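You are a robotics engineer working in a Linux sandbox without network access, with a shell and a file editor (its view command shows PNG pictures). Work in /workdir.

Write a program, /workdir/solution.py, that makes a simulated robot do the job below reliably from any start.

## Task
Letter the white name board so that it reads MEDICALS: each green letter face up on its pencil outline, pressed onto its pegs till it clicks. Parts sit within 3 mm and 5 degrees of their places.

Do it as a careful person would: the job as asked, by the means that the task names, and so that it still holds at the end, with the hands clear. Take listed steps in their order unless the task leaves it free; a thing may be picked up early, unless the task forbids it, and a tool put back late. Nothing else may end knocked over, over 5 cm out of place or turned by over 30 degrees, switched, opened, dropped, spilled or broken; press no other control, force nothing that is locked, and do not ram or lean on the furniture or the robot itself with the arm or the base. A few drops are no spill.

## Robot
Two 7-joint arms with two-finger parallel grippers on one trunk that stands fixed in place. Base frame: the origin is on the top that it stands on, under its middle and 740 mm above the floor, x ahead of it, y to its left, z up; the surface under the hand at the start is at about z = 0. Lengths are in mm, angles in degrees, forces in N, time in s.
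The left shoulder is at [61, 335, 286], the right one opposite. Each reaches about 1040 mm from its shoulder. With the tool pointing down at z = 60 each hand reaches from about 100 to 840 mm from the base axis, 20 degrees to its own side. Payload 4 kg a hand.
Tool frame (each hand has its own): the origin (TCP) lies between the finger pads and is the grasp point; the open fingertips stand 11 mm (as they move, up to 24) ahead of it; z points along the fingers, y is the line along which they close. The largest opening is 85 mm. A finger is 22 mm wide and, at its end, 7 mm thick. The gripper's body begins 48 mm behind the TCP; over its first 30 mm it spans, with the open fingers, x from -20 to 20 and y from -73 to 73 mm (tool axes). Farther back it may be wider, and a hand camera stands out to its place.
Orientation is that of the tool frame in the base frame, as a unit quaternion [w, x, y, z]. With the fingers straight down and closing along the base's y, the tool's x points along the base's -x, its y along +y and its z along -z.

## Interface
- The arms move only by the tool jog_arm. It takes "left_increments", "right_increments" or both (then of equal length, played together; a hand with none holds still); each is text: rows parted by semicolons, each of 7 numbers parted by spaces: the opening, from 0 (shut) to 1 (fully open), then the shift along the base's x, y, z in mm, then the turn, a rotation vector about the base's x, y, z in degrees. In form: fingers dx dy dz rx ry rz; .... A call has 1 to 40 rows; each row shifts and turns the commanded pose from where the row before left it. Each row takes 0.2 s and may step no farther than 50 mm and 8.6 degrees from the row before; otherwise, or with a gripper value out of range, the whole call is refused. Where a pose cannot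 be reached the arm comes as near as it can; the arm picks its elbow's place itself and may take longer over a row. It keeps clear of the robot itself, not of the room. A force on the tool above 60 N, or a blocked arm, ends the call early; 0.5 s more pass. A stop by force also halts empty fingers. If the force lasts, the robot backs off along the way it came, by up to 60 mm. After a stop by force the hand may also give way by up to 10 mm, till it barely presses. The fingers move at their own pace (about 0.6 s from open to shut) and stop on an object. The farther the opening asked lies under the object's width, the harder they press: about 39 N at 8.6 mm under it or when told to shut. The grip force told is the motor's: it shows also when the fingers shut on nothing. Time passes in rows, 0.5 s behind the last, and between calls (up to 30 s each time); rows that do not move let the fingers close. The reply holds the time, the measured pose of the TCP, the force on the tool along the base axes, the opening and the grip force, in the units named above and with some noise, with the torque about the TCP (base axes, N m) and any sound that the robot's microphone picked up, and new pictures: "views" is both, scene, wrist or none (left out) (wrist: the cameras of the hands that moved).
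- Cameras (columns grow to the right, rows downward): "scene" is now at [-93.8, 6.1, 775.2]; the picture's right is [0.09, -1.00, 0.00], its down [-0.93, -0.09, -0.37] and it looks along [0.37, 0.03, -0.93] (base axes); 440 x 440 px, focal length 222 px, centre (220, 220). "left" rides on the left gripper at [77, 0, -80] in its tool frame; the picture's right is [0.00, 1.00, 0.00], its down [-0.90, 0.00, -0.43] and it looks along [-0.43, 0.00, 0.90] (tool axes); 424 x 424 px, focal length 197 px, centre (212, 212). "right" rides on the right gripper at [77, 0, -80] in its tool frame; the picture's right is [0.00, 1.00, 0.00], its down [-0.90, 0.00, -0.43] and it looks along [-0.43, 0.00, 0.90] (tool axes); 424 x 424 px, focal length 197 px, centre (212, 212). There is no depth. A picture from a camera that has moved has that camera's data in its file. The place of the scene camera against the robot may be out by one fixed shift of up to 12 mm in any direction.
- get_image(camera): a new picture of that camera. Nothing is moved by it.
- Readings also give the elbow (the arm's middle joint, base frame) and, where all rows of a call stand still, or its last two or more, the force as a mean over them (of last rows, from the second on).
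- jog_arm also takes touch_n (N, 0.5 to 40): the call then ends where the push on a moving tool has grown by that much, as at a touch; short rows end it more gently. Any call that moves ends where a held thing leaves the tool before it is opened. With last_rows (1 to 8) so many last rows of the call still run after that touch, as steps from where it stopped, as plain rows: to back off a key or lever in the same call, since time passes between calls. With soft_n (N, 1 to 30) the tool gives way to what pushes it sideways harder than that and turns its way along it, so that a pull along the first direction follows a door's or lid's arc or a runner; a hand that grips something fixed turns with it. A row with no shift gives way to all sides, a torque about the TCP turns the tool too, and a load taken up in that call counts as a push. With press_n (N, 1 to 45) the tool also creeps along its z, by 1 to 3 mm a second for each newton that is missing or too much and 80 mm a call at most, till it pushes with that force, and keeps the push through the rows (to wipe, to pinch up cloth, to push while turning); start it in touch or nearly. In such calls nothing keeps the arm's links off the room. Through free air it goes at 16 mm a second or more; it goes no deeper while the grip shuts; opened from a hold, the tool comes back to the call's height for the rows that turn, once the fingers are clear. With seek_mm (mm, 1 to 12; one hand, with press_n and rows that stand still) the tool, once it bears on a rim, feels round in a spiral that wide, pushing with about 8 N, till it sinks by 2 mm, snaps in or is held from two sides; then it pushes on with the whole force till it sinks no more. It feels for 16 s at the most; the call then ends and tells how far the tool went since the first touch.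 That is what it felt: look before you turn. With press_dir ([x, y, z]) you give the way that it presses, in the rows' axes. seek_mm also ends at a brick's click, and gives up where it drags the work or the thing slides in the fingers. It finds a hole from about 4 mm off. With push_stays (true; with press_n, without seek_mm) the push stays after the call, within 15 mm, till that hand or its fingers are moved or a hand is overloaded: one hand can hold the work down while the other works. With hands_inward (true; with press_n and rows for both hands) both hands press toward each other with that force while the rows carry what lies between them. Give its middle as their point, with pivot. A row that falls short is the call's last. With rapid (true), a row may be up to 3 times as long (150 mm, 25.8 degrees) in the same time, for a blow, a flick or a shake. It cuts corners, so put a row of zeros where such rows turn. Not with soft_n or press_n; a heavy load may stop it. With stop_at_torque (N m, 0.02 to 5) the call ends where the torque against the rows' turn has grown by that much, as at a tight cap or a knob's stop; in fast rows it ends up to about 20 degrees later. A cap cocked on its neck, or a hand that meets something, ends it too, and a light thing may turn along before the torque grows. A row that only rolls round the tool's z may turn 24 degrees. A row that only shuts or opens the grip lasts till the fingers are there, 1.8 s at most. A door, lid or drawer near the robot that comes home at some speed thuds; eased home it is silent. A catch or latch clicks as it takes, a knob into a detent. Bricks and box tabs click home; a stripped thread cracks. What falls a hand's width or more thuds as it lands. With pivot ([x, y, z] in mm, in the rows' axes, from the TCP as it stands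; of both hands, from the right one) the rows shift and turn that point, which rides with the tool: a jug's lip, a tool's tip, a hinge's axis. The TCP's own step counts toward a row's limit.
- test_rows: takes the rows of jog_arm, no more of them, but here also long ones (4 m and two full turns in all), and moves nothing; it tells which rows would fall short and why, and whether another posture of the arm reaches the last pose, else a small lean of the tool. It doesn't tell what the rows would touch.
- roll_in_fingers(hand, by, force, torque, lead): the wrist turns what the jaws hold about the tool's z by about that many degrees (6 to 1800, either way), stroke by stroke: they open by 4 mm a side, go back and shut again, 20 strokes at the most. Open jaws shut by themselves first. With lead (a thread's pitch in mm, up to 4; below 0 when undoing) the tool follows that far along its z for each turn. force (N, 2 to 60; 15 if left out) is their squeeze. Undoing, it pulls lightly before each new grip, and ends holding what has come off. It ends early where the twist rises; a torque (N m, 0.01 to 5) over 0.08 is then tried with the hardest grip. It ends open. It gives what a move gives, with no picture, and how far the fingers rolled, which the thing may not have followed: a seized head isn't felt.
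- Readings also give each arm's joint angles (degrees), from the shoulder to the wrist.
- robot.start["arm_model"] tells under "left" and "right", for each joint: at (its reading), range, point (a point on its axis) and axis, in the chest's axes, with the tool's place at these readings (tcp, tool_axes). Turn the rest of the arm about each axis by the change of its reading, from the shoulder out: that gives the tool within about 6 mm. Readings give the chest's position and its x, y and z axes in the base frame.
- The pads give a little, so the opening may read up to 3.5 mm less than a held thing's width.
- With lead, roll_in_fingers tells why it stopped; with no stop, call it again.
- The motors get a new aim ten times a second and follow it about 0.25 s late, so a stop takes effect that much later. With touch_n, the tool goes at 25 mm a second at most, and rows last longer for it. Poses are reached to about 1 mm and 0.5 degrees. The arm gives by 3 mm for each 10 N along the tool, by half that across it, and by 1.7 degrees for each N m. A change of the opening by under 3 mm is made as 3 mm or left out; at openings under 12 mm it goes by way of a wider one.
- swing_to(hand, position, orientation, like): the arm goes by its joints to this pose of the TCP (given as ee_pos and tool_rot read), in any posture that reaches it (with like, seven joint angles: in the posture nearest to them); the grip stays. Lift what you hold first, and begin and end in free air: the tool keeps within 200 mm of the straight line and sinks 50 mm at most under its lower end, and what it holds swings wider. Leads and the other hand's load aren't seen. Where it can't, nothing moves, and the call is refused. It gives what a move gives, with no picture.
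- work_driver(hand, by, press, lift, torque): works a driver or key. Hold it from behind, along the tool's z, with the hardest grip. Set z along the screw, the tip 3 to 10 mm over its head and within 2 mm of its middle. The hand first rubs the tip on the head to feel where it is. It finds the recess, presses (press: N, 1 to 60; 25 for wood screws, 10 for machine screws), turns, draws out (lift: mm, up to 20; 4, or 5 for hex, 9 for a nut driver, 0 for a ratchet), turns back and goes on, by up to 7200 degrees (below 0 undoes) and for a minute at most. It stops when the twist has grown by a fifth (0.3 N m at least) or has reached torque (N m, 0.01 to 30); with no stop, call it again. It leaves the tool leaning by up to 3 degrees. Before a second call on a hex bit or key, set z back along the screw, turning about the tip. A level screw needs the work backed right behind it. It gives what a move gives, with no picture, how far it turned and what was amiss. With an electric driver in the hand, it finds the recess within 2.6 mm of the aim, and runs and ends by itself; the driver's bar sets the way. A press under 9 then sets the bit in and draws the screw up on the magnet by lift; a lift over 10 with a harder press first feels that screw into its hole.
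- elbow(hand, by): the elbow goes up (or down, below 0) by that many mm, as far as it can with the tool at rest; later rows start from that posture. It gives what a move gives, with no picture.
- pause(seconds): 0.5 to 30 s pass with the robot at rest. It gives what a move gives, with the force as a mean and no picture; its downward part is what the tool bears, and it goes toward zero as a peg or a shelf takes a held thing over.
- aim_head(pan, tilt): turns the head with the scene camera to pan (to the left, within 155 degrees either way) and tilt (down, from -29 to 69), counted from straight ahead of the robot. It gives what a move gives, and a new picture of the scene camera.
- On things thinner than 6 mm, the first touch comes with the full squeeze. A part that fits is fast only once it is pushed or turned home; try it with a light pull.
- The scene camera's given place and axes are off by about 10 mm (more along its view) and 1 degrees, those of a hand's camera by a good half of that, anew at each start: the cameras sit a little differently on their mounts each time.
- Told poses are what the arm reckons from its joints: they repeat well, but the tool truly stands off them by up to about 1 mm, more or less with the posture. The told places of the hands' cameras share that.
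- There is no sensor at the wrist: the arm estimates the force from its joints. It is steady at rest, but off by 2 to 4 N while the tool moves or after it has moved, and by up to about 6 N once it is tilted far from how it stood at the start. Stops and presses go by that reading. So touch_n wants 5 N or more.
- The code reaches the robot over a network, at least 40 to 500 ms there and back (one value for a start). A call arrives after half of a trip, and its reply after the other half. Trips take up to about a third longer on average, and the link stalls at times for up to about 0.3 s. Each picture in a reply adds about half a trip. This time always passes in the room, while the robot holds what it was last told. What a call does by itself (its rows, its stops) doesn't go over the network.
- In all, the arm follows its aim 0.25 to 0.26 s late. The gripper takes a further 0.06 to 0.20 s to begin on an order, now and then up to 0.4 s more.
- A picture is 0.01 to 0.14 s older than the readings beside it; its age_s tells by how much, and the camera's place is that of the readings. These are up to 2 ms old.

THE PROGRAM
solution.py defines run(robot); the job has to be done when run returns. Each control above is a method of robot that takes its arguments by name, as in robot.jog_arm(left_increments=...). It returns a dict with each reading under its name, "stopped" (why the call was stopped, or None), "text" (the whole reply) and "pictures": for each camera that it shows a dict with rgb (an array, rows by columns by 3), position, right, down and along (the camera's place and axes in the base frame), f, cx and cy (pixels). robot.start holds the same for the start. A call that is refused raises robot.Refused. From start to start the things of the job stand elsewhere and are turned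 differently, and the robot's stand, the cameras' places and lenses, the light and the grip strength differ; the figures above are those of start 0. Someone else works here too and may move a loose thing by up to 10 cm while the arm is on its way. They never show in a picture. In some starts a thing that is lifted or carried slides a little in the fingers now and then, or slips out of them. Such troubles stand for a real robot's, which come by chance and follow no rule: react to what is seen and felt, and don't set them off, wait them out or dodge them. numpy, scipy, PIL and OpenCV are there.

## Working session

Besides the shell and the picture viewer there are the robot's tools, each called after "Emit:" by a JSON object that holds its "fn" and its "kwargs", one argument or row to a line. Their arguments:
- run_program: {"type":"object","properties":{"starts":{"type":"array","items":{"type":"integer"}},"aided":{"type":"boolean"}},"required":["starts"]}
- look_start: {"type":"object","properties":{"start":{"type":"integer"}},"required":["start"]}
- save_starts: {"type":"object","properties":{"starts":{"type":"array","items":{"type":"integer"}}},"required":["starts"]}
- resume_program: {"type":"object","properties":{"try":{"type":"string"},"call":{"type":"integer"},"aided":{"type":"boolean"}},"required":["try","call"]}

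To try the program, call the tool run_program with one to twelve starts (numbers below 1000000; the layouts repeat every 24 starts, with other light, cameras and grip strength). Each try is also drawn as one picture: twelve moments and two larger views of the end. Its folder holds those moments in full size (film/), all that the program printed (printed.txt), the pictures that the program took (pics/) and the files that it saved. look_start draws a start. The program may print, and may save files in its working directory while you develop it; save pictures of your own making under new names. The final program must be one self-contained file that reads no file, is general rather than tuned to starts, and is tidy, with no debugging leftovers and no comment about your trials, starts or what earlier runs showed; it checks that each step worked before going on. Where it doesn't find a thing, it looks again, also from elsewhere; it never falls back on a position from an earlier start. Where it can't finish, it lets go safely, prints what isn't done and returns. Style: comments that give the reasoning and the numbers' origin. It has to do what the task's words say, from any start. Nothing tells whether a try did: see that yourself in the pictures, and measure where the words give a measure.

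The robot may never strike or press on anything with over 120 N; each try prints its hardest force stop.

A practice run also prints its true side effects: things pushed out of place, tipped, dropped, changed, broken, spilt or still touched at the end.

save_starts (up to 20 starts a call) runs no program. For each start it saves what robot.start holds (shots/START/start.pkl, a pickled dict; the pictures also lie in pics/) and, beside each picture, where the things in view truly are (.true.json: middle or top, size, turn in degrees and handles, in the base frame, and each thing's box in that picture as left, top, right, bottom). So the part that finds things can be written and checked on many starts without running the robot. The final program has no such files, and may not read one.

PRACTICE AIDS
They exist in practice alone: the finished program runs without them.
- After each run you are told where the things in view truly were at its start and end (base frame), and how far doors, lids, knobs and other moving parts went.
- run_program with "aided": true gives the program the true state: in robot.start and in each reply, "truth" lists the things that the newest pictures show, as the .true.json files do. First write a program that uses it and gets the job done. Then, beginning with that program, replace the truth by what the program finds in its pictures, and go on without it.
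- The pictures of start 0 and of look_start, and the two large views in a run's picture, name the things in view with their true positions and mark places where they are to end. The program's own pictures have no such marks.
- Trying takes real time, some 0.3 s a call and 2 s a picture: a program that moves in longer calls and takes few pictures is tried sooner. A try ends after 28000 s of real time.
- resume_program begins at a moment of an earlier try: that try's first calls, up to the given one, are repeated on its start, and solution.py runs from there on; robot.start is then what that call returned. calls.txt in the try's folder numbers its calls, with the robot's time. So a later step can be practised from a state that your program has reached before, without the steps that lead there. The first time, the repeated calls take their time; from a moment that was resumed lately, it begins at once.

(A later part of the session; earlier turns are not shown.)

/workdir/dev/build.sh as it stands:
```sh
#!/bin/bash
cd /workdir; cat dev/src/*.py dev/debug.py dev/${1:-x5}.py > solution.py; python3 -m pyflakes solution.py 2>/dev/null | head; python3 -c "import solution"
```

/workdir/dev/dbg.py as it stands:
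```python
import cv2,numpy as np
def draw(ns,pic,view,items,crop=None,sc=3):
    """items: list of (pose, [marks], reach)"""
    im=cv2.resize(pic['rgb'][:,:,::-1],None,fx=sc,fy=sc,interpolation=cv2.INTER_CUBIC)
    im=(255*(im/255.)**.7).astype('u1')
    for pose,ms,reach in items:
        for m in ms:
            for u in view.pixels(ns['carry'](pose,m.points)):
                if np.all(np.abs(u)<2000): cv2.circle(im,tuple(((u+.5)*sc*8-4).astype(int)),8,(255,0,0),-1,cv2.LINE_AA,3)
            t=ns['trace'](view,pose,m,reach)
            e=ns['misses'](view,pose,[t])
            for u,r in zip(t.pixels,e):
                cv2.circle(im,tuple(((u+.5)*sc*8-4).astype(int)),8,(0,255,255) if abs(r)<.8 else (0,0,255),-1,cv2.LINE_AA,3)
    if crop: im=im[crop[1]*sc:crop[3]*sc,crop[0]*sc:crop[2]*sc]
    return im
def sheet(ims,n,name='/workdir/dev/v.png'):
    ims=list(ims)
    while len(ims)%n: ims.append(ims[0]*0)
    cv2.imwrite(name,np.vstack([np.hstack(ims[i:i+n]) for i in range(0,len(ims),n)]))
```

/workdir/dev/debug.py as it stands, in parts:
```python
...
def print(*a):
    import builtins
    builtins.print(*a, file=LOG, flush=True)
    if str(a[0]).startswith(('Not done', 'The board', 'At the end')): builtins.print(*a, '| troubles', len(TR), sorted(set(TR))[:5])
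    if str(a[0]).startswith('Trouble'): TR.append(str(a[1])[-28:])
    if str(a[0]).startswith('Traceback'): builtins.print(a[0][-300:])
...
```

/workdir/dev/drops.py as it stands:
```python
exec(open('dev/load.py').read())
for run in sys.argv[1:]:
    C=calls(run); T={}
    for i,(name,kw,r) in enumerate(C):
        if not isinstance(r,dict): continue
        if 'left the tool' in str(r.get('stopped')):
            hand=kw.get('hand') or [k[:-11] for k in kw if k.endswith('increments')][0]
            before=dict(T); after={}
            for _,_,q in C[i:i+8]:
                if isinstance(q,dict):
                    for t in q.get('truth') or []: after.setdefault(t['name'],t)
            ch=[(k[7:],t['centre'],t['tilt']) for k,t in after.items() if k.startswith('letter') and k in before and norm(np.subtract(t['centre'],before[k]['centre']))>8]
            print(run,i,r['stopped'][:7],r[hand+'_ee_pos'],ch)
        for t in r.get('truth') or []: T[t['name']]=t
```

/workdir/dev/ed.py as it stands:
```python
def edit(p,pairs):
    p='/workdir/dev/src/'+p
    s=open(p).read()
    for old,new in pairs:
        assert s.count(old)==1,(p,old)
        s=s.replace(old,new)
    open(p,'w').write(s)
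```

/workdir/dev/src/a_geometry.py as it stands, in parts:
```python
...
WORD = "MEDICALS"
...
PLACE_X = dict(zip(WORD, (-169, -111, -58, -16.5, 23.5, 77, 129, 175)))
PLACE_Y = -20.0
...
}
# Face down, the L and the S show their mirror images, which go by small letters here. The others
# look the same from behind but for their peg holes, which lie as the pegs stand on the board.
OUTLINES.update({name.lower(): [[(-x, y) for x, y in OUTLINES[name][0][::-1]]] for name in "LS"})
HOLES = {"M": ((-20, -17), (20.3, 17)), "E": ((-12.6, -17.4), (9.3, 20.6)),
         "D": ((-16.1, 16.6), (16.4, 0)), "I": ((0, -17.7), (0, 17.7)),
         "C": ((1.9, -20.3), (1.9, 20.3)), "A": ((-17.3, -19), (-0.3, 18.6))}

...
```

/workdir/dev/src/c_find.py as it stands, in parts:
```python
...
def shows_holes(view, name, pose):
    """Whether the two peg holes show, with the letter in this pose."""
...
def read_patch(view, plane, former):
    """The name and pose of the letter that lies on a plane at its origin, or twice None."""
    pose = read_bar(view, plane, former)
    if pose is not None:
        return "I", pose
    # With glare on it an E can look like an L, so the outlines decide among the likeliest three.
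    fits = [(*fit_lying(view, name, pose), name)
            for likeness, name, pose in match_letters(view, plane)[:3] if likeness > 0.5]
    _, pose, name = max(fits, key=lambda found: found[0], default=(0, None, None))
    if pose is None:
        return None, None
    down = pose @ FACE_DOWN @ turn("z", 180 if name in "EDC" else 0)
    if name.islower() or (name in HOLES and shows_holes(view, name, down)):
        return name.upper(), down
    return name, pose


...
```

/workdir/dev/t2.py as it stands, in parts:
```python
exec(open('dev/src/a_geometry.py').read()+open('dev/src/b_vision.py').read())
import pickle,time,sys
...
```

```bash
cd /workdir; sed -n 330,600p dev/src/f_job.py; cat dev/debug.py dev/x5.py dev/x6.py; cat dev/pr.sh dev/t39.py
```

```text
        view = arm.look()
        pose = self.note(view).get(name)
        if pose is None and name in self.loose and not rolls_needed(planned):
            pose = fit_lying(view, name, planned)[1]
        if pose is None and name in self.loose and name != "I" and rolls_needed(planned) == 1:
            pose = planned
        arm.shun(planned @ plan.hold, 0.7)
        if name in self.seated:
            return False
        if pose is None:
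            self.loose.pop(name, None)
            self.leads.append(planned[:3, 3])
            self.look_around([arm], planned[:3, 3])
            return False
        if name in "IS" and pose[:3, 1] @ planned[:3, 1] < 0 and rolls_needed(pose) != 1:
            pose = pose @ turn("z", 180)
        self.loose[name] = pose
        moved = step_between(planned, pose)
        log("hover", name, moved)
        tool = pose @ plan.hold
        if (norm(moved[:3]) > 12 or norm(moved[3:]) > 12
                or self.pick_cost(arm, plan.grip, tool, self.obstacles(name)) > plan.cost + 3):
            return False
        if norm(moved[:3]) > 3 or norm(moved[3:]) > 3:
            arm.reach(shift(z=60) @ tool)
        del self.loose[name]
        self.leads.append(pose[:3, 3])
        arm.reach(tool, pace=5, touch_n=8)
        arm.fingers(0)
        self.holding, self.setbacks = plan, 0
        log("grip", name, arm.width, plan.grip.width)
        # To go on its pegs it has to sit as planned; to be moved about, any firm hold will do.
        if abs(arm.width - plan.grip.width + 0.5) > (plan.grip.width / 2 if plan.seat is None else 3):
            arm.fingers(arm.width + SLACK if arm.width > 10 else plan.grip.width + SLACK)
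            self.holding = None
            raise Trouble(f"the fingers didn't close on the {name}")
        arm.rise()
        self.room.vacate(pose[:3, 3])
        self.check_grip()
        self.leads.pop()
        return True

    def check_grip(self):
        plan = self.holding
        if plan.arm.width < 0.5 * plan.grip.width:
            raise Trouble(f"the {plan.name} slipped out of the fingers")

    def measure_hold(self, view):
        """Find the held letter in a picture, as it may have slid. Tells whether it was found."""
        plan = self.holding
        hold = find_hold(view, plan.name, plan.arm.pose, plan.hold, self.seated_poses)
        if hold is not None:
            self.holding = plan._replace(hold=hold)
        return hold is not None

    def let_go(self, slack):
        arm = self.holding.arm
        arm.fingers(arm.width + slack)
        self.holding = None
        arm.rise()

    def set_down(self):
        """Put the held letter on a free spot of the table."""
        arm, name, resting = self.holding.arm, self.holding.name, self.holding.resting
        shunned = []
        for _ in range(4):
            spot = self.best_spot(self.holding, shunned)
            log("spot", spot[:3, 3], bearing(spot[:, 1]) - 90)
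            arm.travel(shift(z=72) @ spot @ self.holding.hold)
            self.check_grip()
            tool = spot @ self.holding.hold
            if lean(spot) < 1 and self.measure_hold(arm.look()):
                # A letter that has turned too far to be laid flat is left to tip over by itself.
                if np.isfinite(arm.strain(spot @ self.holding.hold)):
                    tool = spot @ self.holding.hold
                else:
                    self.holding = self.holding._replace(hold=inv(spot) @ tool)
            arm.go(shift(z=50) @ tool)
            if not arm.go(shift(z=8) @ tool, pace=5, touch_n=8):
                arm.go(shift(z=-3) @ tool, pace=1, touch_n=5)
            self.check_grip()
            log("down", step_between(tool, arm.pose))
            if arm.pose[2, 3] < tool[2, 3] + 7:
                self.let_go(SLACK)
                if any(resting is rest for rest in RESTS):
                    self.loose[name] = spot
                    return None
                return self.look_around([arm], at_height(spot[:2, 3], 10))
            shunned += [spot[:3, 3]] * 3
        raise Trouble(f"no spot took the {name}")

    def line_up(self):
        """Bring the held letter just over its pegs; returns the tool's pose with the letter home.

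        Letter and board are measured in the same picture, so the arm's own errors drop out.
        """
        arm, name, board = self.holding.arm, self.holding.name, None
        for _ in range(6):
            self.check_grip()
            view = arm.look()
            # Low down, shade and letters may hide the markings; then the sight from above has to do.
            board = next((pose for pose in (self.see_board(view), board) if pose is not None), None)
            if board is None and arm.pose[2, 3] < 200:
                arm.rise(250)
                continue
            if board is None:
                self.lose_board()
            if not self.measure_hold(view):
                raise Trouble(f"the {name} can't be made out in the fingers")
            home = board @ self.holding.seat @ self.holding.hold
            ready = shift(z=PEG_HIGH + 3) @ home
            miss = step_between(arm.pose, ready)
            log("miss", name, miss)
            if not np.isfinite(arm.strain(home)):
                raise Trouble(f"the {name} can't be brought to its place in this grip")
            if norm(miss[:2]) > 15 or norm(miss[3:]) > 15:
                arm.travel(shift(z=54) @ home)
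            if norm(miss[:2]) > 4 or norm(miss[3:]) > 4:
                arm.reach(shift(z=PEG_HIGH + THICK + 5) @ home)
            arm.reach(ready, pace=5, touch_n=8)
            if norm(miss[:3]) < 2.5 and norm(miss[3:]) < 2:
                return home
        raise Trouble(f"the {name} doesn't come to rest over its pegs")

    def seat(self):
        """Lower the held letter onto its pegs, press it home and let go."""
        arm, name, seat = self.holding.arm, self.holding.name, self.holding.seat
        arm.travel(shift(z=54) @ self.board @ seat @ self.holding.hold)
        self.link.clicked = self.inspected = False
        for _ in range(3):
            home = self.line_up()
            arm.go(shift(z=-2) @ home, pace=1, touch_n=6)
            log("touch", name, step_between(home, arm.pose), arm.push)
            # On its pegs it sinks to 1 mm above home by itself; on their tips it stays 7 mm up.
            if arm.pose[2, 3] > home[2, 3] + 3:
                arm.jog(np.zeros((2, 6)), press_n=10, press_dir=[0, 0, -1], seek_mm=4)
                log("seek", name, step_between(home, arm.pose), arm.push, arm.reply["text"].split("\n")[0])
            self.check_grip()
            if arm.pose[2, 3] < home[2, 3] + 3:
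                break
            arm.go(shift(z=6) @ arm.pose)
        else:
            raise Trouble(f"the {name} doesn't go onto its pegs")
        arm.press()
        if self.link.clicked:
            self.pressed.add(name)
        # 3 mm to each side keep a finger clear of the next letter.
        self.let_go(6)
        self.verify(arm.look(), name)

    def press_on_face(self, name):
        """Press a letter that is on its pegs with the fingertips: a weak grip slips before the click."""
        # At this opening the fingertips land on the middles of its outer strokes.
        options = [(arm.strain(tool) + grip.pressing + abs(tilt) / 5 + self.change_cost(arm), arm, tool)
                   for arm, grip, tilt in itertools.product(self.arms, GRIPS[name], PRESS_TILTS)
                   for tool in [self.board @ place_of(name)
                                @ hold_for(grip._replace(width=PRESS_OPENING), tilt, THICK)]]
        cost, arm, tool = min(options, key=lambda option: option[0])
        if not np.isfinite(cost):
            raise Trouble(f"no hand gets to the {name}")
        hold = inv(self.board) @ tool
        self.engage(arm)
        arm.travel(shift(z=45) @ tool)
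        arm.fingers(PRESS_OPENING)
        tool = self.see_board(arm.look())
        if tool is None:
            self.lose_board()
        tool = tool @ hold
        self.link.clicked = self.inspected = False
        arm.reach(shift(z=8) @ tool, pace=5, touch_n=8)
        arm.go(shift(z=-3) @ tool, pace=1, touch_n=6)
        log("face touch", name, step_between(tool, arm.pose), arm.push)
        hardest = arm.press()
        arm.rise()
        arm.fingers(FULL_OPENING)
        # A letter that takes more than any push fit needs, and is silent, was home already.
        if self.link.clicked or hardest > 35:
            self.pressed.add(name)
        self.verify(arm.look(), name)

    def recover(self):
        """After a trouble with a letter in the hand: set it down, or look where it has fallen."""
        plan = self.holding
        arm = plan.arm
        arm.fingers(0)
        if arm.width > 0.5 * plan.grip.width:
            self.setbacks += 1
            if self.setbacks < 3:
                return self.set_down()
            # No spot will do, so the letter is laid on whatever is below it.
            arm.go(shift(z=-arm.pose[2, 3]) @ arm.pose, pace=5, touch_n=6)
            self.let_go(SLACK)
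        self.holding = None
        below = at_height(arm.pose[:2, 3], 10)
        self.leads.append(below)
        self.look_around([arm], below)

    def inspect(self):
        """Look once more at all letters, half of the word at a time."""
        for half in (WORD[:4], WORD[4:]):
            middle = np.mean([carry(self.board @ place_of(name), (0, 0, THICK)) for name in half], 0)
            self.verify(self.aim(self.arms, middle, 230), half)
        self.inspected = True

    def step(self):
        """Do the next thing that needs doing."""
        if self.holding:
            return self.recover()
        if self.lost:
            return self.survey()
        if self.link.popped:
            # Some letter has come unclicked; that is 1 mm, which no picture shows.
            self.link.popped = False
            self.pressed.clear()
        for name in sorted(self.seated - self.pressed):
            return self.press_on_face(name)
        if not self.missing:
            return self.inspect()
        plans = [plan for plan in map(self.best_plan, self.loose) if np.isfinite(plan.cost)]
        # The E waits for the M, which is best gripped where the E will be.
        # A letter that has fallen on the board is in the way of the others, and goes first.
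        cost, plan = min([(plan.cost + 10 * (plan.name == "E" and "M" in self.missing)
                           - 20 * (off_board(self.board, self.loose[plan.name][:3, 3]) < 20), plan)
                          for plan in plans], key=lambda option: option[0], default=(0, None))
        if plan is None or (self.unread and self.leads and cost > 4):
            return self.search()
        if not plan.arm.calibrated:
            return self.engage(plan.arm)
        log("PLAN", plan.name, plan.arm.hand, round(plan.cost, 2), plan.grip, plan.seat is not None, "tilt", round(90 - lean(plan.hold @ turn("y", 90))))
        self.engage(plan.arm)
        if not self.fetch(plan):
            return None
        if plan.seat is None:
            return self.set_down()
        plan.arm.shun(self.board @ plan.seat @ plan.hold, 0.7)
        return self.seat()

    def finish(self):
        """Leave nothing in the fingers, and take the hands away."""
        for action in [self.recover] * 3 + [arm.park for arm in self.arms]:
            try:
                if self.holding or action != self.recover:
                    action()
            except (Trouble, ValueError, self.robot.Refused) as trouble:
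                print("At the end:", trouble)


def run(robot):
    job = Job(robot)
    # Without troubles the job takes about 20 steps and one survey.
    for _ in range(150):
        if (job.inspected and not job.undone and not job.link.popped) or job.surveys > 8:
            break
        try:
            job.step()
        except (Trouble, ValueError, robot.Refused) as trouble:
            if isinstance(trouble, ValueError): log("EXC", traceback.format_exc())
            print("Trouble:", trouble)
    job.finish()
    print(f"Not done: {' '.join(job.undone)}" if job.undone else f"The board reads {WORD}.")


# ================= development only =================
import pickle, traceback
np.set_printoptions(precision=2, suppress=True, linewidth=200)
class Rec:
    def __init__(s, robot):
        s._r = robot; s.start = robot.start; s.Refused = robot.Refused; s.calls = [('start', {}, robot.start)]; s.t = 0; s.truth = {}
    def __getattr__(s, name):
        def call(**kw):
            try:
                r = getattr(s._r, name)(**kw)
            except s._r.Refused as e:
                print('   REFUSED', name, e, kw.get('position')); s.calls.append((name, kw, str(e))); raise
            s.calls.append((name, kw, r)); s.t = r.get('t', s.t)
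            odd = {k: v for k, v in r.items() if not k.startswith(("left", "right", 'chest', 'head', 'pictures', 'text', 'taken', 'truth', 'stopped in', 'stopped (', 'stops so')) and k != 't' and v}
            if 'changed by as much' in (odd.get('stopped') or ''): odd['stopped'] = 'touch'
            if odd and odd != {'stopped': 'touch'}: print('   #%d' % (len(s.calls) - 1), name, odd)
            if name == 'swing_to':
                q = np.array(r[kw['hand'] + '_joint angles'])
                if np.abs(q - kw['like']).max() > 10: print('   POSTURE', q, np.array(kw['like']))
            for t in r.get('truth') or []: s.truth[t['name']] = t
            return r
        return call
REC = None
LOG = None
def print(*a):
    import builtins
    builtins.print(*a, file=LOG, flush=True)
    if str(a[0]).startswith(('Not done', 'The board', 'At the end')): builtins.print(*a, '| troubles', len(TR), sorted(set(TR))[:5])
    if str(a[0]).startswith('Trouble'): TR.append(str(a[1])[-28:])
    if str(a[0]).startswith('Traceback'): builtins.print(a[0][-300:])
TR = []
def log(*a):
    if REC is not None: print('[%d t%.0f]' % (len(REC.calls) - 1, REC.t), *[np.array(x) if isinstance(x, tuple) and x and isinstance(x[0], (float, np.floating)) and not hasattr(x, '_fields') else x for x in a])
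def recorded(main):
    def run(robot):
        global REC, LOG
        LOG = open('log.txt', 'w')
        REC = Rec(robot)
        try:
            main(REC)
        except Exception:
            print(traceback.format_exc())
        finally:
            pickle.dump(REC.calls, open('calls.pkl', 'wb'))
    return run
run = recorded(run)
class Dropper:
    def __init__(s, robot):
        s._r = robot; s.start = robot.start; s.Refused = robot.Refused; s.last = robot.start; s.left = 6
        s.rng = np.random.default_rng(int(abs(robot.start['left_ee_pos'][0]) * 10 + robot.start['pictures']['scene']['rgb'].sum()))
    def __getattr__(s, name):
        def call(**kw):
            h = kw.get('hand')
            if name == 'swing_to' and s.left and 8 < s.last[h + '_grip_width'] < 70 and s.last[h + '_finger_force'] > 8 and s.rng.random() < 0.4:
                f = min(1.0, s.rng.uniform(0.4, 1.15))
                q = np.array(s.last[h + '_joint angles']); q = q + f * (np.array(kw['like']) - q)
                P = Arm(Link(s), h, None).forward(q)
                try:
                    r = s._r.swing_to(hand=h, position=P[:3, 3].tolist(), like=q.tolist(), orientation=np.roll(Rotation.from_matrix(P[:3, :3]).as_quat(), 1).tolist())
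                except s._r.Refused:
                    r = None
                if r is not None:
                    s.left -= 1
                    w = (r[h + '_grip_width'] + 8) / 85; d = s.rng.normal(size=2) * 5
                    s._r.jog_arm(**{h + '_increments': ';'.join(['%.3f %.2f %.2f 0 0 0 0' % (w, *d)] * 3)})
                    r = dict(s._r.jog_arm(**{h + '_increments': ';'.join(['0 0 0 0 0 0 0'] * 4)}))
                    r['stopped'] = 'DROPPED: the held thing left the tool'
                    print('   DROP at', r[h + '_ee_pos'])
                    s.last = r
                    return r
            r = getattr(s._r, name)(**kw)
            if 'left_grip_width' in r: s.last = r
            return r
        return call
_run = recorded(run)
def run(robot): _run(Dropper(robot))
#!/bin/bash
F=runs/$1/log.txt; [ -f $F ] || F=runs/$1/printed.txt
grep -v "^   #[0-9]* [a-z_]* {'hardest press[^,]*, trunk[^,]*}$" $F | grep -v "   press\|\] board\|read {}" | sed "s/; the commanded pose.*//" | cut -c1-${2:-190}
# all hand views of all runs: read letters vs truth
exec(open('dev/load.py').read())
import collections
st=collections.Counter(); errs=[]
runs=[r for r in sorted(os.listdir('runs')) if os.path.exists(f'runs/{r}/calls.pkl') and r>=sys.argv[1]][int(sys.argv[2])::2]
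for run in runs:
    for i,p,v,T,now in handviews(run):
        if 'name board' not in T: continue
        b=T['name board']; board=shift(*b['centre'][:2],18)@turn('z',b['yaw'])
        L={k[7:].upper():t for k,t in T.items() if k.startswith('letter')}
        seated={n:board@place_of(n) for n,t in L.items() if norm(np.subtract(t['centre'],carry(board@place_of(n),(0,0,8))))<4}
        if any(t['centre'][2]>28 and 'letter '+n.lower() in now for n,t in L.items()): continue
        if C_open(run,i,v) if 0 else False: continue
        got=read_letters(v,board,seated,{})
        for n,pose in got.items():
            if n not in L: st['unknown']+=1; continue
            e=norm(carry(pose,(0,0,8))-L[n]['centre'])
            if e>8: st['wrong']+=1; print(run,i,n,carry(pose,(0,0,8)),L[n]['centre'],[m for m,t in L.items() if norm(carry(pose,(0,0,8))-t['centre'])<25],flush=True)
            else: st['ok']+=1; errs.append(e)
print(st,np.percentile(errs,[50,90,99]))
```

```bash
cd /workdir; cat dev/load.py; dev/build.sh; ls runs; (time python3 dev/t39.py 018 0) > /tmp/a.txt 2>&1 & (time python3 dev/t39.py 018 1) > /tmp/b.txt 2>&1; wait; cat /tmp/a.txt /tmp/b.txt
```

```text
import glob,pickle,time,sys,json
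sys.path.insert(0,'/workdir/dev')
_src=''.join(open(f).read() for f in sorted(glob.glob('/workdir/dev/src/*.py')))
open('/workdir/dev/all.py','w').write(_src)
exec(compile(_src,'/workdir/dev/all.py','exec'))
from dbg import *
np.set_printoptions(precision=2,suppress=True,linewidth=170)
def shot(s):
    p=pickle.load(open(f'/workdir/shots/{s}/start.pkl','rb')); T={}
    for c in ('scene','left','right'):
        d=json.load(open(f'/workdir/shots/{s}/pics/000_{c}.true.json'))
        for t in (d['things'] if isinstance(d,dict) else d): T[t['name']]=t
    return p,T
import re,os
def log(*a): pass
def runlog(run):
    f=f'/workdir/runs/{run}/log.txt'
    return open(f if os.path.exists(f) else f'/workdir/runs/{run}/printed.txt').read()
def mounts(run):
    return {h:nudge(np.array(v.split(),float)) for h,v in re.findall(r'calibrated (\w+) \[([^\]]*)\]',runlog(run))}
def calls(run): return pickle.load(open(f'/workdir/runs/{run}/calls.pkl','rb'))
def handviews(run):
    M=mounts(run); T={}
    for i,(n,kw,r) in enumerate(calls(run)):
        if not isinstance(r,dict): continue
        now={t['name']:t for t in r.get('truth') or []}; T={**T,**now}
        if n=='get_image' and kw['camera'] in M:
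            p=r['pictures'][kw['camera']]
            yield i,p,V(p,M[kw['camera']]),T,now

_View=View
def V(pic,mount=None,cam='left'): return _View({'pictures':{cam:pic}},cam,mount)
002_start1
004_start0
005_start11
005_start2
006_start0
007_start0
008_start0
008_start11
009_start0
010_start0
011_start25
011_start32
011_start33
012_start25
012_start26
012_start27
012_start28
012_start32
012_start33
013_start29
013_start30
013_start31
013_start34
013_start36
013_start37
013_start38
013_start39
013_start42
013_start50
013_start51
013_start52
018_start48
018_start49
018_start56
018_start57
018_start59
018_start64
018_start65
018_start67
018_start68
018_start69
018_start70
018_start71
020_start57
018_start70 98 L [491.08  10.2    8.  ] [297.0, 242.0, 8.0] ['I']
020_start57 966 L [406.92 -48.5   16.89] [397.0, -53.0, 8.0] ['L']
020_start57 1410 L [547.03 -32.74   9.48] [397.0, -53.0, 8.0] ['A']
Counter({'ok': 231, 'wrong': 3}) [0.86 1.52 2.51]

real	2m14.140s
user	2m19.098s
sys	0m2.359s
Counter({'ok': 287}) [0.65 1.74 3.15]

real	1m57.911s
user	1m53.883s
sys	0m1.071s
```

```bash
cd /workdir; cat dev/pics2.py; python3 dev/pics2.py 018_start70:98 020_start57:966 020_start57:1410
```

```text
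import sys,pickle,cv2,numpy as np
sys.path.insert(0,'/workdir/dev')
from dbg import sheet
ims=[];cache={}
for a in sys.argv[1:]:
    run,i=a.split(':'); i=int(i)
    if run not in cache: cache[run]=pickle.load(open('runs/'+run+'/calls.pkl','rb'))
    for cam,pic in cache[run][i][2]['pictures'].items():
        im=cv2.resize(pic['rgb'][:,:,::-1],(600,600),interpolation=cv2.INTER_CUBIC)
        cv2.putText(im,f'{a} {cam}',(5,20),0,.6,(0,255,255),2); ims.append(im)
sheet(ims,min(len(ims),3 if len(ims)!=4 else 2))
```

View /workdir/dev/v.png

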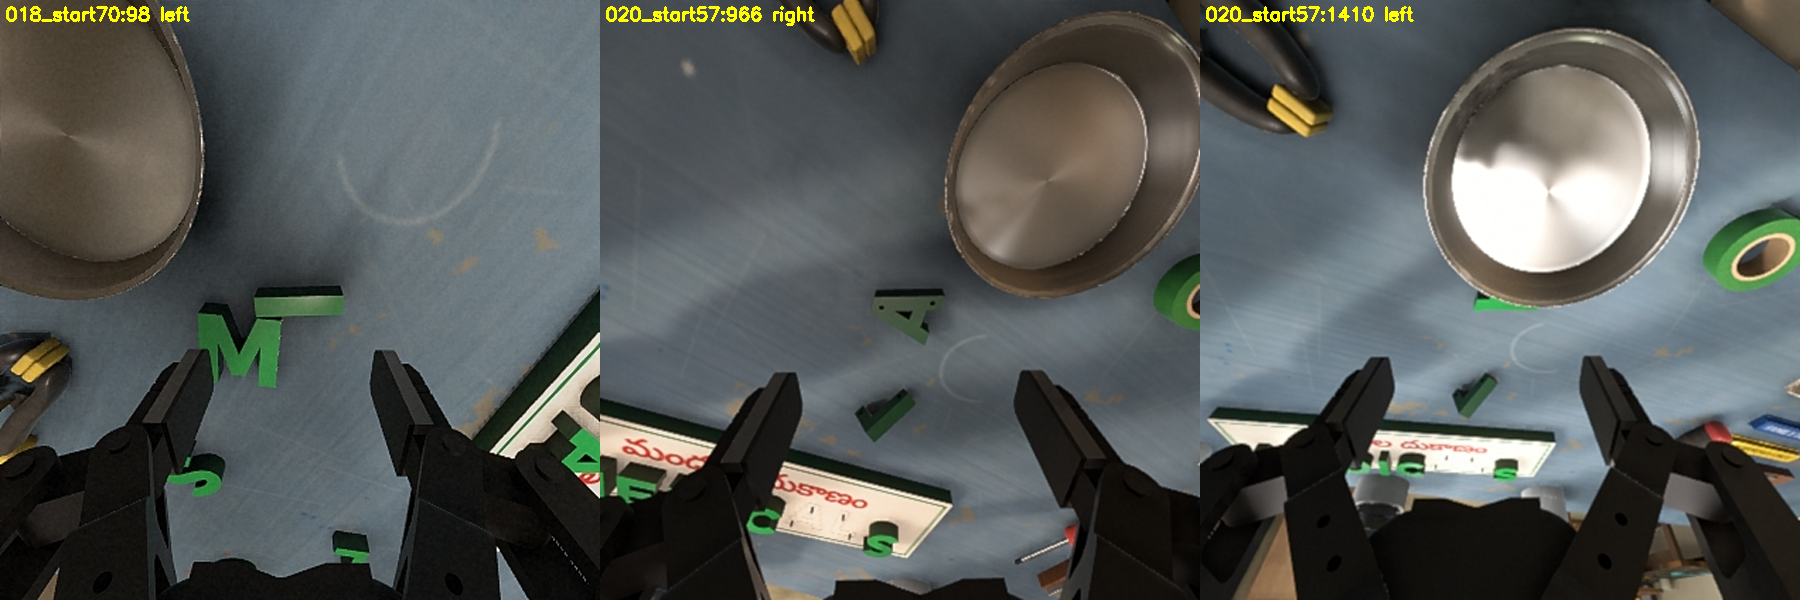

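```bash
cd /workdir; cat dev/avg.py | head -40; cat dev/t38.py | head -40; python3 -c "
import numpy as np; a=np.load('dev/avg.npy'); print(a.shape,a.dtype)"
```

```text
from ba2 import *
import warnings; warnings.simplefilter('ignore')
res=.2; ext=(220,70)
views=[]
for f,b0 in (('runs/005_start11/log.pkl',(263,112,18,-91)),('runs/005_start2/log.pkl',(251,-33,18,85))):
    A=pickle.load(open(f,'rb'))
    for h in ('right','left'):
        L=[l for l in A if l['hand']==h]
        fm=np.max([l['pic']['rgb'].max(2) for l in L],0)<150
        x,c=solve(L,b0,False)
        for l,cc in zip(L,c): views.append((l['pic'],cc,x[8:12].copy()))
pickle.dump(views,open('views.pkl','wb'))
def hp(p,cc,b):
    g=p['rgb'][...,0].astype('f4')*.5+p['rgb'][...,1]*.5
    bg=cv2.morphologyEx(g,cv2.MORPH_CLOSE,np.ones((5,5)))
    d=1-g/(cv2.GaussianBlur(bg,(0,0),1)+1)
    valid=cv2.erode((bg>110).astype('u1'),np.ones((5,5)))
    q=dict(p); q['rgb']=np.dstack([d,valid]).astype('f4')
    o,uv=ortho(q,cc,b,res,ext)
    sc=np.sqrt(np.abs(np.gradient(uv[...,0],axis=1)*np.gradient(uv[...,1],axis=0)-np.gradient(uv[...,0],axis=0)*np.gradient(uv[...,1],axis=1)))/res
    return o[...,0],np.clip(o[...,1],0,1)*sc**3
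O=[hp(*v) for v in views]
Hs=[np.eye(2,3,dtype='f4') for _ in O]
for it in range(3):
    W=[(cv2.warpAffine(o,H,o.shape[::-1],flags=cv2.INTER_LINEAR|cv2.WARP_INVERSE_MAP),cv2.warpAffine(w,H,o.shape[::-1],flags=cv2.INTER_LINEAR|cv2.WARP_INVERSE_MAP)) for (o,w),H in zip(O,Hs)]
    avg=sum(o*w for o,w in W)/(sum(w for o,w in W)+1e-6)
    if it==2: break
    ref=cv2.GaussianBlur(np.clip(avg,0,.15).astype('f4'),(0,0),2)
    for i,(o,w) in enumerate(O):
        m=(w>.3*w.max()).astype('u1'); m[:280]=0; m[620:]=0
        try: _,Hs[i]=cv2.findTransformECC(ref,cv2.GaussianBlur(np.clip(o,0,.15),(0,0),2),Hs[i],cv2.MOTION_TRANSLATION,(3,20,1e-4),m,1)
        except Exception as e: pass
    m=np.mean([H[:,2] for H in Hs],0); print(m*res,np.std([H[:,2] for H in Hs],0)*res)
    for H in Hs: H[:,2]-=m
np.save('avg.npy',avg)
im=np.clip(255-avg*1000,0,255).astype('u1')[260:640]
cv2.imwrite('v.png',cv2.resize(np.vstack([im[:,50:1100],im[:,1100:2150]]),None,fx=1.6,fy=1.6,interpolation=cv2.INTER_CUBIC))
exec(open('dev/load.py').read())
n=0
for run in sorted(os.listdir('runs')):
    if not os.path.exists(f'runs/{run}/calls.pkl') or run<'011': continue
    C=calls(run); n+=1; T={}
    for i,(name,kw,r) in enumerate(C):
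        if not isinstance(r,dict): continue
        if 'left the tool' in str(r.get('stopped')):
            hand='left' if '(left' in r['stopped'] else 'right'
            before=dict(T); after={}
            for _,_,q in C[i:i+8]:
                if isinstance(q,dict):
                    for t in q.get('truth') or []: after.setdefault(t['name'],t)
            ch=[(k[7:],t['centre'],t['tilt']) for k,t in after.items() if k.startswith('letter') and k in before and norm(np.subtract(t['centre'],before[k]['centre']))>8]
            print(run,i,name,r[hand+'_ee_pos'],ch)
        for t in r.get('truth') or []: T[t['name']]=t
print(n)
(700, 2200) float32
```

```bash
cd /workdir; cat > dev/t40.py <<'E'
exec(open('dev/load.py').read())
a=np.load('dev/avg.npy')
im=np.clip(255-a*600,0,255).astype('u1')
im=cv2.cvtColor(im,cv2.COLOR_GRAY2BGR)
def px(x,y): return int(round((x+220)/.2)),int(round((70-y)/.2))
for n,hs in HOLES.items():
    for x,y in hs: cv2.circle(im,px(x+PLACE_X[n],y+PLACE_Y),10,(0,0,255),1)
for n in 'LS':
    for x in range(-20,21,10):
        for y in range(-30,31,10): cv2.drawMarker(im,px(x+PLACE_X[n],y+PLACE_Y),(255,0,0),cv2.MARKER_CROSS,5)
cv2.imwrite('dev/v.png',cv2.resize(im[270:630,1330:2130],None,fx=2,fy=2,interpolation=cv2.INTER_CUBIC))
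E
python3 dev/t40.py
```

```text
(no output)
```

View /workdir/dev/v.png

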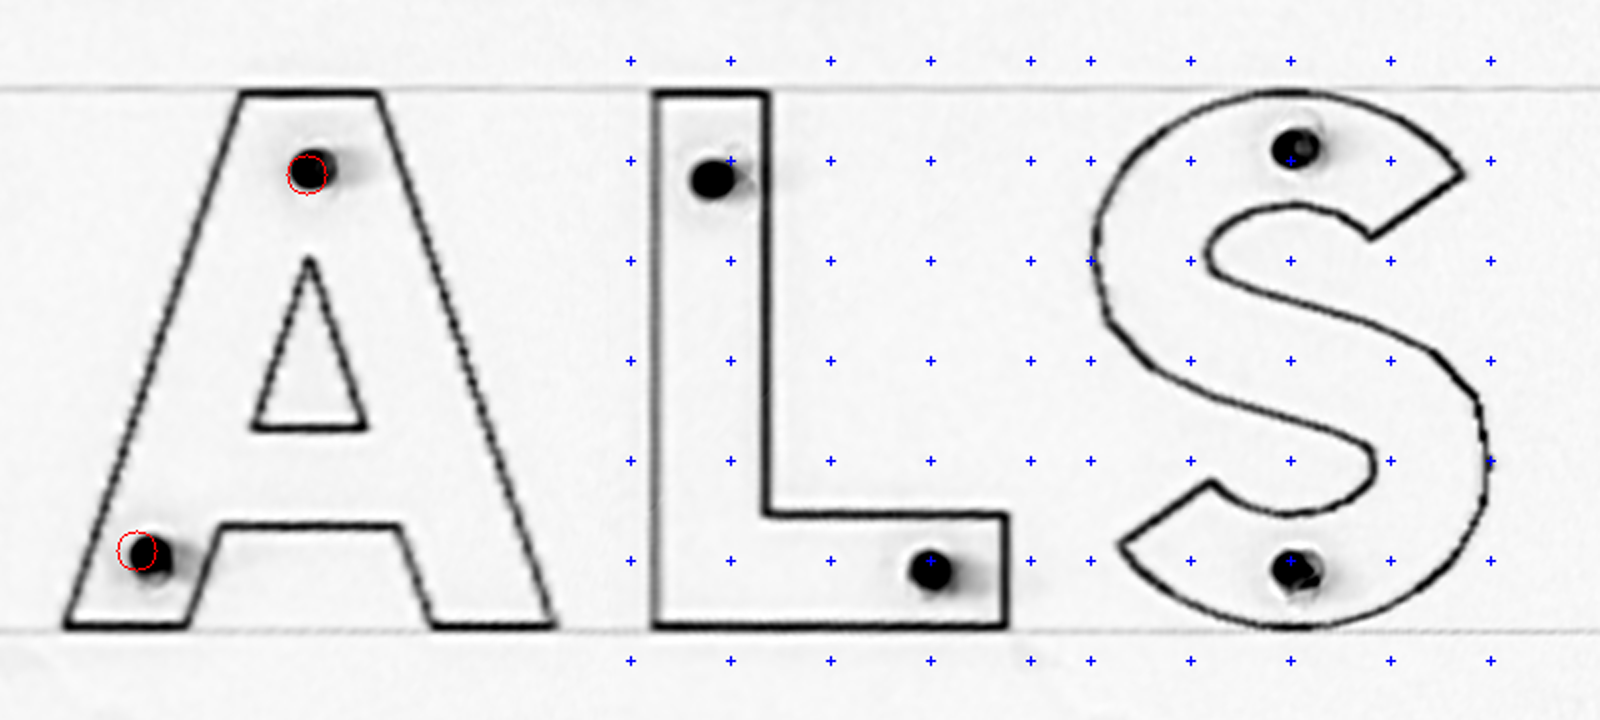

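```bash
cd /workdir; cat > dev/t40.py <<'E'
exec(open('dev/load.py').read())
a=np.load('dev/avg.npy')
m=cv2.morphologyEx((a>0.3).astype('u1'),cv2.MORPH_OPEN,np.ones((9,9)))
n,l,s,c=cv2.connectedComponentsWithStats(m)
for k in range(1,n):
    x,y=c[k][0]*.2-220,70-c[k][1]*.2
    if -50<y<10 and s[k,4]<900:
        nm=min(WORD,key=lambda q:abs(PLACE_X[q]-x)); print(nm,round(x-PLACE_X[nm],1),round(y-PLACE_Y,1),s[k,4],HOLES.get(nm))
E
python3 dev/t40.py | sort
```

```text
A -15.9 -19.6 331 ((-17.3, -19), (-0.3, 18.6))
A 0.2 19.1 333 ((-17.3, -19), (-0.3, 18.6))
C 2.4 21.1 284 ((1.9, -20.3), (1.9, 20.3))
C 2.5 -21.0 291 ((1.9, -20.3), (1.9, 20.3))
D -16.5 17.1 323 ((-16.1, 16.6), (16.4, 0))
D 15.8 -0.1 312 ((-16.1, 16.6), (16.4, 0))
E -13.6 -18.1 338 ((-12.6, -17.4), (9.3, 20.6))
E 8.6 21.1 292 ((-12.6, -17.4), (9.3, 20.6))
I -0.0 -18.0 335 ((0, -17.7), (0, 17.7))
I -0.1 18.1 339 ((0, -17.7), (0, 17.7))
L -11.7 18.1 319 None
L 10.1 -21.1 318 None
M -20.7 -17.0 358 ((-20, -17), (20.3, 17))
M 19.3 17.1 364 ((-20, -17), (20.3, 17))
S 0.3 -21.0 307 None
S 0.5 21.3 347 None
```

```bash
cd /workdir; cat > /tmp/e.py <<'E'
exec(open('/workdir/dev/ed.py').read())
edit('a_geometry.py',[('''# Face down, the L and the S show their mirror images, which go by small letters here. The others
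# look the same from behind but for their peg holes, which lie as the pegs stand on the board.
''','''# Face down, the L and the S show their mirror images, which go by small letters here. The others
# keep their shapes. All show two peg holes then, which lie as the pegs stand on the board.
'''),
('''HOLES = {"M": ((-20, -17), (20.3, 17)), "E": ((-12.6, -17.4), (9.3, 20.6)),
         "D": ((-16.1, 16.6), (16.4, 0)), "I": ((0, -17.7), (0, 17.7)),
         "C": ((1.9, -20.3), (1.9, 20.3)), "A": ((-17.3, -19), (-0.3, 18.6))}''',
'''HOLES = {"M": ((-20, -17), (20, 17)), "E": ((-13, -18), (9, 21)), "D": ((-16, 17), (16, 0)),
         "I": ((0, -18), (0, 18)), "C": ((2, -21), (2, 21)), "A": ((-16, -19.5), (0, 19)),
         "L": ((-12, 18), (10, -21)), "S": ((0, -21), (0, 21))}''')])
edit('c_find.py',[('''    if name.islower() or (name in HOLES and shows_holes(view, name, down)):
        return name.upper(), down
    return name, pose
''','''    if name not in "LS" and shows_holes(view, name.upper(), down):
        return name.upper(), down
    return (name, pose) if name in WORD else (None, None)
''')])
E
python3 /tmp/e.py; dev/build.sh x6
```

```text
(no output)
```

Emit:
{"fn": "run_program", "kwargs": {
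  "starts": [57],
  "aided": true
}}

```text
start 57: the program ran to its end; ended at 904 s after 412 calls; force stops 0; side effects: none; picture: runs/021_start57/film.png
truly, at the start (base frame, mm): name board middle [201.0, 4.0, 13.0], turned -77.0 degrees; letter m middle [453.0, 391.0, 8.0], turned 153.0 degrees; letter e middle [500.0, 42.0, 8.0], turned 2.0 degrees; letter d middle [372.0, 66.0, 8.0], turned -144.0 degrees; letter i middle [527.0, 141.0, 7.0], turned -27.0 degrees; letter c middle [419.0, -237.0, 8.0], turned 173.0 degrees; letter a middle [444.0, -77.0, 8.0], turned -104.0 degrees; letter l middle [383.0, 285.0, 8.0], turned 59.0 degrees; letter s middle [400.0, 178.0, 8.0], turned 19.0 degrees; steel parts dish middle [640.0, -20.0, 21.0], turned 90.0 degrees; insulating tape middle [660.0, -190.0, 10.0], turned 90.0 degrees; duct tape middle [640.0, 380.0, 24.0], turned 90.0 degrees; cross screwdriver middle [348.0, -405.0, 15.0], turned -180.0 degrees; spring clamp middle [670.0, 181.0, 12.0], turned -110.0 degrees
truly, at the end (base frame, mm): name board middle [202.0, 4.0, 13.0], turned -77.0 degrees; letter m middle [144.0, 164.0, 26.0], turned -77.0 degrees; letter e middle [157.0, 108.0, 26.0], turned -77.0 degrees; letter d middle [169.0, 56.0, 26.0], turned -77.0 degrees; letter i middle [178.0, 16.0, 26.0], turned -77.0 degrees; letter c middle [187.0, -23.0, 26.0], turned -77.0 degrees; letter a middle [199.0, -76.0, 26.0], turned -77.0 degrees; letter l middle [211.0, -126.0, 26.0], turned -77.0 degrees; letter s middle [221.0, -171.0, 26.0], turned -77.0 degrees
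The board reads MEDICALS. | troubles 9 ['e right hand lost its letter', 'he left hand lost its letter', "ingers didn't close on the L"]
```

```bash
cd /workdir; dev/pr.sh 021_start57 170 | grep -v "holes\|\] miss\|\] hand\|\] lies\|\] section\|\] touch\|\] hover\|\] grip" | head -150; python3 dev/drops.py 021_start57
```

```text
   POSTURE [12.2 -2.  12.2 79.8  0.1 90.1  0. ] [-0.   -1.6   0.   79.46 -0.   90.14  0.  ]
[5 t18] leads [[269.0, -609.0], [431.0, -235.0], [670.0, -184.0], [452.0, -72.0], [511.0, 47.0], [384.0, 74.0], [537.0, 147.0], [412.0, 187.0], [395.0, 287.0], [467.0, 40
[7 t23] BOARD [-2.01 -2.76  7.93  0.24  0.31  1.44]
[9 t28] BOARD [ 1.64  3.4   8.45 -0.25  0.36 -0.07]
[11 t35] BOARD [-5.47 -4.46  8.97  0.43 -0.24  0.07]
[11 t35] calibrated right [-4.35 -5.16  6.79 -0.12  0.33  0.39] [201.18   4.26  18.     0.     0.   -76.81] 0.23328560243774282
[11 t35] read {'A': ([444.5, -75.6, 0.0], 0), 'D': ([371.8, 66.7, 0.0], 0)}
[13 t42] read {'C': ([419.0, -236.9, 0.0], 0), 'A': ([443.5, -76.1, 0.0], 0)}
[13 t42] PLAN C right 0.0 Grip(x=2.5, y=0, heading=180, width=54, pressing=0) True tilt 0
[16 t46] read {'C': ([418.9, -236.7, 0.0], 0)}
   DROP at [210.1, -49.9, 94.9]
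   #20 swing_to {'stopped': 'DROPPED: the held thing left the tool'}
Trouble: the right hand lost its letter
[24 t68] read {'C': ([206.7, -37.1, 21.5], 10)}
   POSTURE [10.7 -2.  10.4 79.8  0.6 90.1 -0.4] [ 0.   -1.6   0.   79.46  0.   90.14 -0.  ]
[27 t76] BOARD [ 2.76  9.72 -8.45  0.66 -0.02 -0.03]
[29 t80] BOARD [-12.95  -4.16  -7.55   0.31   0.6   -0.1 ]
[31 t86] BOARD [19.7  -4.93 -8.53  0.22 -0.55  0.09]
[31 t86] calibrated left [  5.35  -0.51 -11.42   0.61   0.3    0.11] [200.6    3.62  18.     0.     0.   -76.82] 0.27048289147277566
[31 t86] read {'A': ([443.6, -76.2, 0.0], 0), 'C': ([206.2, -38.7, 18.0], 0), 'D': ([371.2, 66.1, 0.0], 0)}
[31 t86] read {'C': ([205.5, -38.8, 20.6], 11)}
[31 t86] PLAN C left 0.07 Grip(x=2.5, y=0, heading=0, width=54, pressing=0) True tilt 0
[34 t94] read {'C': ([206.6, -37.2, 22.2], 12)}
   #48 jog_arm {'heard': 'snap'}
[52 t124] PLAN A left 0.23 Grip(x=-9, y=0, heading=0, width=54, pressing=0) True tilt 0
[55 t130] read {'A': ([443.2, -76.4, 0.0], 0)}
   #68 jog_arm {'heard': 'snap'}
[72 t162] PLAN D left 0.58 Grip(x=-7, y=0, heading=0, width=54, pressing=0) True tilt 0
[75 t170] read {'D': ([371.5, 65.6, 0.0], 0)}
   #88 jog_arm {'heard': 'snap'}
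[95 t208] read {'E': ([499.5, 42.0, 0.0], 0), 'I': ([533.3, 136.5, 6.2], 90), 'S': ([399.2, 177.9, 0.0], 0)}
[97 t214] read {'I': ([519.5, 143.3, 6.2], 90), 'S': ([399.7, 178.2, 0.0], 0), 'L': ([381.6, 285.5, 0.0], 0)}
[97 t214] PLAN I left 0.3 Grip(x=0, y=0, heading=0, width=54, pressing=inf) False tilt 60
[100 t222] read {'E': ([499.5, 41.6, 0.0], 0), 'I': ([518.9, 143.7, 6.2], 90)}
[103 t230] spot [550. 225.   0.] 20.0
[103 t230] via left inf 9.0 0.3 [-20. -24.   0. -20.   0.  44.   0.]
   DROP at [589.6, 66.9, 205.4]
   #104 swing_to {'stopped': 'DROPPED: the held thing left the tool'}
   POSTURE [ 17.1  44.2  -1.1  61.6 -16.5  76.8   1. ] [ 13.16  32.27   0.25  70.57 -29.57  63.1    0.64]
Trouble: the left hand lost its letter
[108 t242] read {'I': ([646.4, 97.0, 16.0], 180)}
[108 t242] PLAN I left 0.33 Grip(x=np.float64(-0.0), y=np.float64(0.0), heading=-165, width=np.float64(54.172591430852506), pressing=inf) False tilt 38
[111 t249] read {'L': ([648.9, 109.4, 16.0], 180)}
[114 t256] PLAN L left 0.35 Grip(x=np.float64(0.0019886363636354427), y=np.float64(0.003444419219595605), heading=-30, width=np.float64(62.28045573467807), pressing=inf) 
[120 t269] PLAN S left 0.73 Grip(x=0, y=0, heading=0, width=54, pressing=0) True tilt 0
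[123 t275] read {'S': ([399.3, 177.7, 0.0], 0)}
   #138 jog_arm {'heard': 'snap'}
[145 t316] read {'L': ([381.8, 285.0, 0.0], 0), 'M': ([452.4, 390.9, 0.0], 0)}
[145 t316] PLAN L left 0.38 Grip(x=-9, y=0, heading=0, width=54, pressing=0) True tilt 0
[148 t323] read {'L': ([381.8, 284.7, 0.0], 0)}
Trouble: the fingers didn't close on the L
[155 t340] read {'M': ([452.3, 390.8, 0.0], 0)}
[157 t344] read {'I': ([646.4, 97.4, 16.0], 180)}
[157 t344] PLAN I left 1.05 Grip(x=np.float64(-0.0), y=np.float64(0.0), heading=-165, width=np.float64(54.172591430852506), pressing=inf) False tilt 38
[166 t370] via right 2.42 0.13 0.3 [-20.   0.   0.   0.   0.   0.   0.]
[169 t375] via right 30.0 7.34 0.5 [  0. -24.   0.   0.   0.  24.   0.]
[170 t378] via right 2.42 0.13 0.5 [20.  0.  0.  0.  0.  0.  0.]
[173 t383] PLAN M left 5.13 Grip(x=0, y=0, heading=90, width=52, pressing=0) False tilt 0
[173 t383] via right 2.42 0.13 0.5 [20.  0.  0.  0.  0.  0.  0.]
[178 t398] read {'M': ([453.0, 391.1, 0.0], 0)}
[181 t407] spot [400.  50.   0.] -100.0
   #182 swing_to {'stopped': 'stopped (left hand): the held thing left the tool
   POSTURE [ 28.8  32.3   0.  106.4   0.1  41.3   4.4] [ 39.47  33.09   0.   104.83  -0.    42.08 -29.47]
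Trouble: the left hand lost its letter
[186 t419] read {'E': ([499.4, 41.9, 0.0], 0), 'M': ([438.6, 125.2, 0.0], 0)}
[188 t425] read {'E': ([500.2, 42.0, 0.0], 0), 'M': ([439.1, 125.4, 0.0], 0), 'L': ([437.3, 228.6, 0.0], 0)}
[188 t425] PLAN L left 0.51 Grip(x=-9, y=0, heading=0, width=54, pressing=0) True tilt 0
[191 t438] read {'M': ([439.0, 124.7, 0.0], 0), 'L': ([437.1, 227.8, 0.0], 0)}
   DROP at [220.6, -95.4, 95.8]
   #195 swing_to {'stopped': 'DROPPED: the held thing left the tool'}
Trouble: the left hand lost its letter
[199 t461] read {'L': ([213.8, -119.1, 18.0], 0)}
[199 t461] PLAN L left 1.36 Grip(x=-9, y=0, heading=0, width=54, pressing=0) True tilt 0
[202 t466] read {'L': ([214.1, -118.9, 18.0], 0)}
   DROP at [218.8, -116.8, 100.6]
   #206 swing_to {'stopped': 'DROPPED: the held thing left the tool'}
Trouble: the left hand lost its letter
[210 t484] read {'L': ([206.7, -115.8, 18.0], 0)}
[210 t484] PLAN L right 1.97 Grip(x=-9, y=0, heading=180, width=54, pressing=0) True tilt -10
[214 t495] read {'L': ([208.5, -119.1, 18.5], 8)}
   #228 jog_arm {'heard': 'snap'}
[232 t522] PLAN M right 1.14 Grip(x=0, y=0, heading=90, width=52, pressing=0) True tilt 0
[235 t531] read {'E': ([500.6, 42.7, 0.0], 0), 'M': ([439.6, 126.0, 0.0], 0)}
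   #250 jog_arm {'heard': 'snap'}
[254 t564] PLAN E right 1.17 Grip(x=-2, y=0, heading=180, width=54, pressing=0) True tilt 0
[257 t578] read {'E': ([499.6, 41.9, 0.0], 0)}
   #261 swing_to {'stopped': 'stopped (right hand): the held thing left the tool
   POSTURE [53.3 41.9 -2.5 86.2  2.2 51.9 95.5] [ 77.55  34.09   0.   102.83   0.    43.08  25.72]
Trouble: the right hand lost its letter
[265 t599] read {'E': ([381.7, 97.5, 0.0], 0)}
[265 t599] PLAN E right 1.46 Grip(x=-2, y=0, heading=180, width=54, pressing=0) True tilt 0
[268 t608] read {'E': ([381.4, 96.7, 0.0], 0)}
   DROP at [232.2, 140.9, 95.6]
   #272 swing_to {'stopped': 'DROPPED: the held thing left the tool'}
   POSTURE [69.5 39.1 -0.4 92.1  0.3 48.8 51.3] [ 77.55  34.09   0.   102.83   0.    43.08  25.72]
Trouble: the right hand lost its letter
[276 t630] read {'E': ([233.3, 123.4, 18.0], 0)}
[276 t630] PLAN E left 1.83 Grip(x=-2, y=0, heading=0, width=54, pressing=0) True tilt -10
[280 t640] read {'E': ([232.7, 123.0, 18.0], 0)}
   DROP at [150.9, 122.2, 102.5]
   #284 swing_to {'stopped': 'DROPPED: the held thing left the tool'}
Trouble: the left hand lost its letter
[288 t658] read {'E': ([157.7, 108.3, 22.0], 29)}
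[288 t658] PLAN E right 3.67 Grip(x=-2, y=0, heading=180, width=54, pressing=0) True tilt 10
[292 t669] read {'E': ([156.0, 114.2, 24.0], 12)}
[292 t669] PLAN E right 2.9 Grip(x=-2, y=0, heading=0, width=54, pressing=0) True tilt 0
   #309 jog_arm {'heard': 'snap'}
[319 t725] leads [[267.0, -611.0], [669.0, -184.0], [660.0, 104.0], [168.0, 150.0], [202.0, 4.0], [237.0, -142.0]]
[328 t743] via right 30.0 0.26 0.3 [-20. -24.   0.   0.   0.  24.   0.]
[331 t749] via right 30.04 7.34 0.5 [  0. -24.   0.   0.   0.  24.   0.]
[332 t752] via right 7.11 0.13 0.5 [20.  0.  0.  0.  0.  0.  0.]
[335 t757] via right 2.42 0.13 0.5 [20.  0.  0.  0.  0.  0.  0.]
[342 t768] leads [[267.0, -610.0], [670.0, -184.0], [661.0, 104.0], [167.0, 150.0], [201.0, 4.0], [235.0, -142.0]]
[355 t800] read {'I': ([646.5, 97.0, 16.0], 180)}
[355 t800] PLAN I right 1.09 Grip(x=np.float64(-0.0), y=np.float64(0.0), heading=-90, width=np.float64(12.540000000000001), pressing=inf) False tilt 38
[359 t814] read {'I': ([649.6, 96.6, 16.0], 180)}
[363 t822] spot [531.83  61.82  44.  ] -30.000000000000007
[363 t822] via right inf 0.23 0.3 [  0. -24.   0.   0.   0.  24.   0.]
[368 t837] down [ 0.3   0.5   2.   -0.09 -0.14  0.29]
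[370 t840] via right inf 2.08 0.3 [  0. -24.   0.  20.   0.   4.   0.]
[374 t853] read {'I': ([517.5, 36.8, 0.0], 0)}
[374 t853] PLAN I right 0.05 Grip(x=0, y=0, heading=0, width=54, pressing=0) True tilt 0
[377 t860] read {'I': ([518.0, 36.5, 0.0], 0)}
   #390 jog_arm {'heard': 'snap'}
   POSTURE [15.2 -2.  14.7 79.8  0.6 90.2 -0.1] [ 0.   -1.6   0.   79.46  0.   90.14 -0.  ]
The board reads MEDICALS.
021_start57 20 DROPPED [210.1, -49.9, 94.9] [('c', [207.0, -39.0, 30.0], 11)]
021_start57 104 DROPPED [589.6, 66.9, 205.4] [('i', [648.0, 97.0, 8.0], 180)]
021_start57 182 stopped [437.4, 120.1, 95.9] [('m', [439.0, 125.0, 8.0], 0)]
021_start57 195 DROPPED [220.6, -95.4, 95.8] [('l', [215.0, -119.0, 26.0], 0)]
021_start57 206 DROPPED [218.8, -116.8, 100.6] [('l', [208.0, -117.0, 30.0], 13)]
021_start57 261 stopped [364.4, 102.2, 96.0] [('e', [382.0, 97.0, 8.0], 0)]
021_start57 272 DROPPED [232.2, 140.9, 95.6] [('e', [234.0, 123.0, 26.0], 0)]
021_start57 284 DROPPED [150.9, 122.2, 102.5] [('e', [157.0, 116.0, 32.0], 12)]
```

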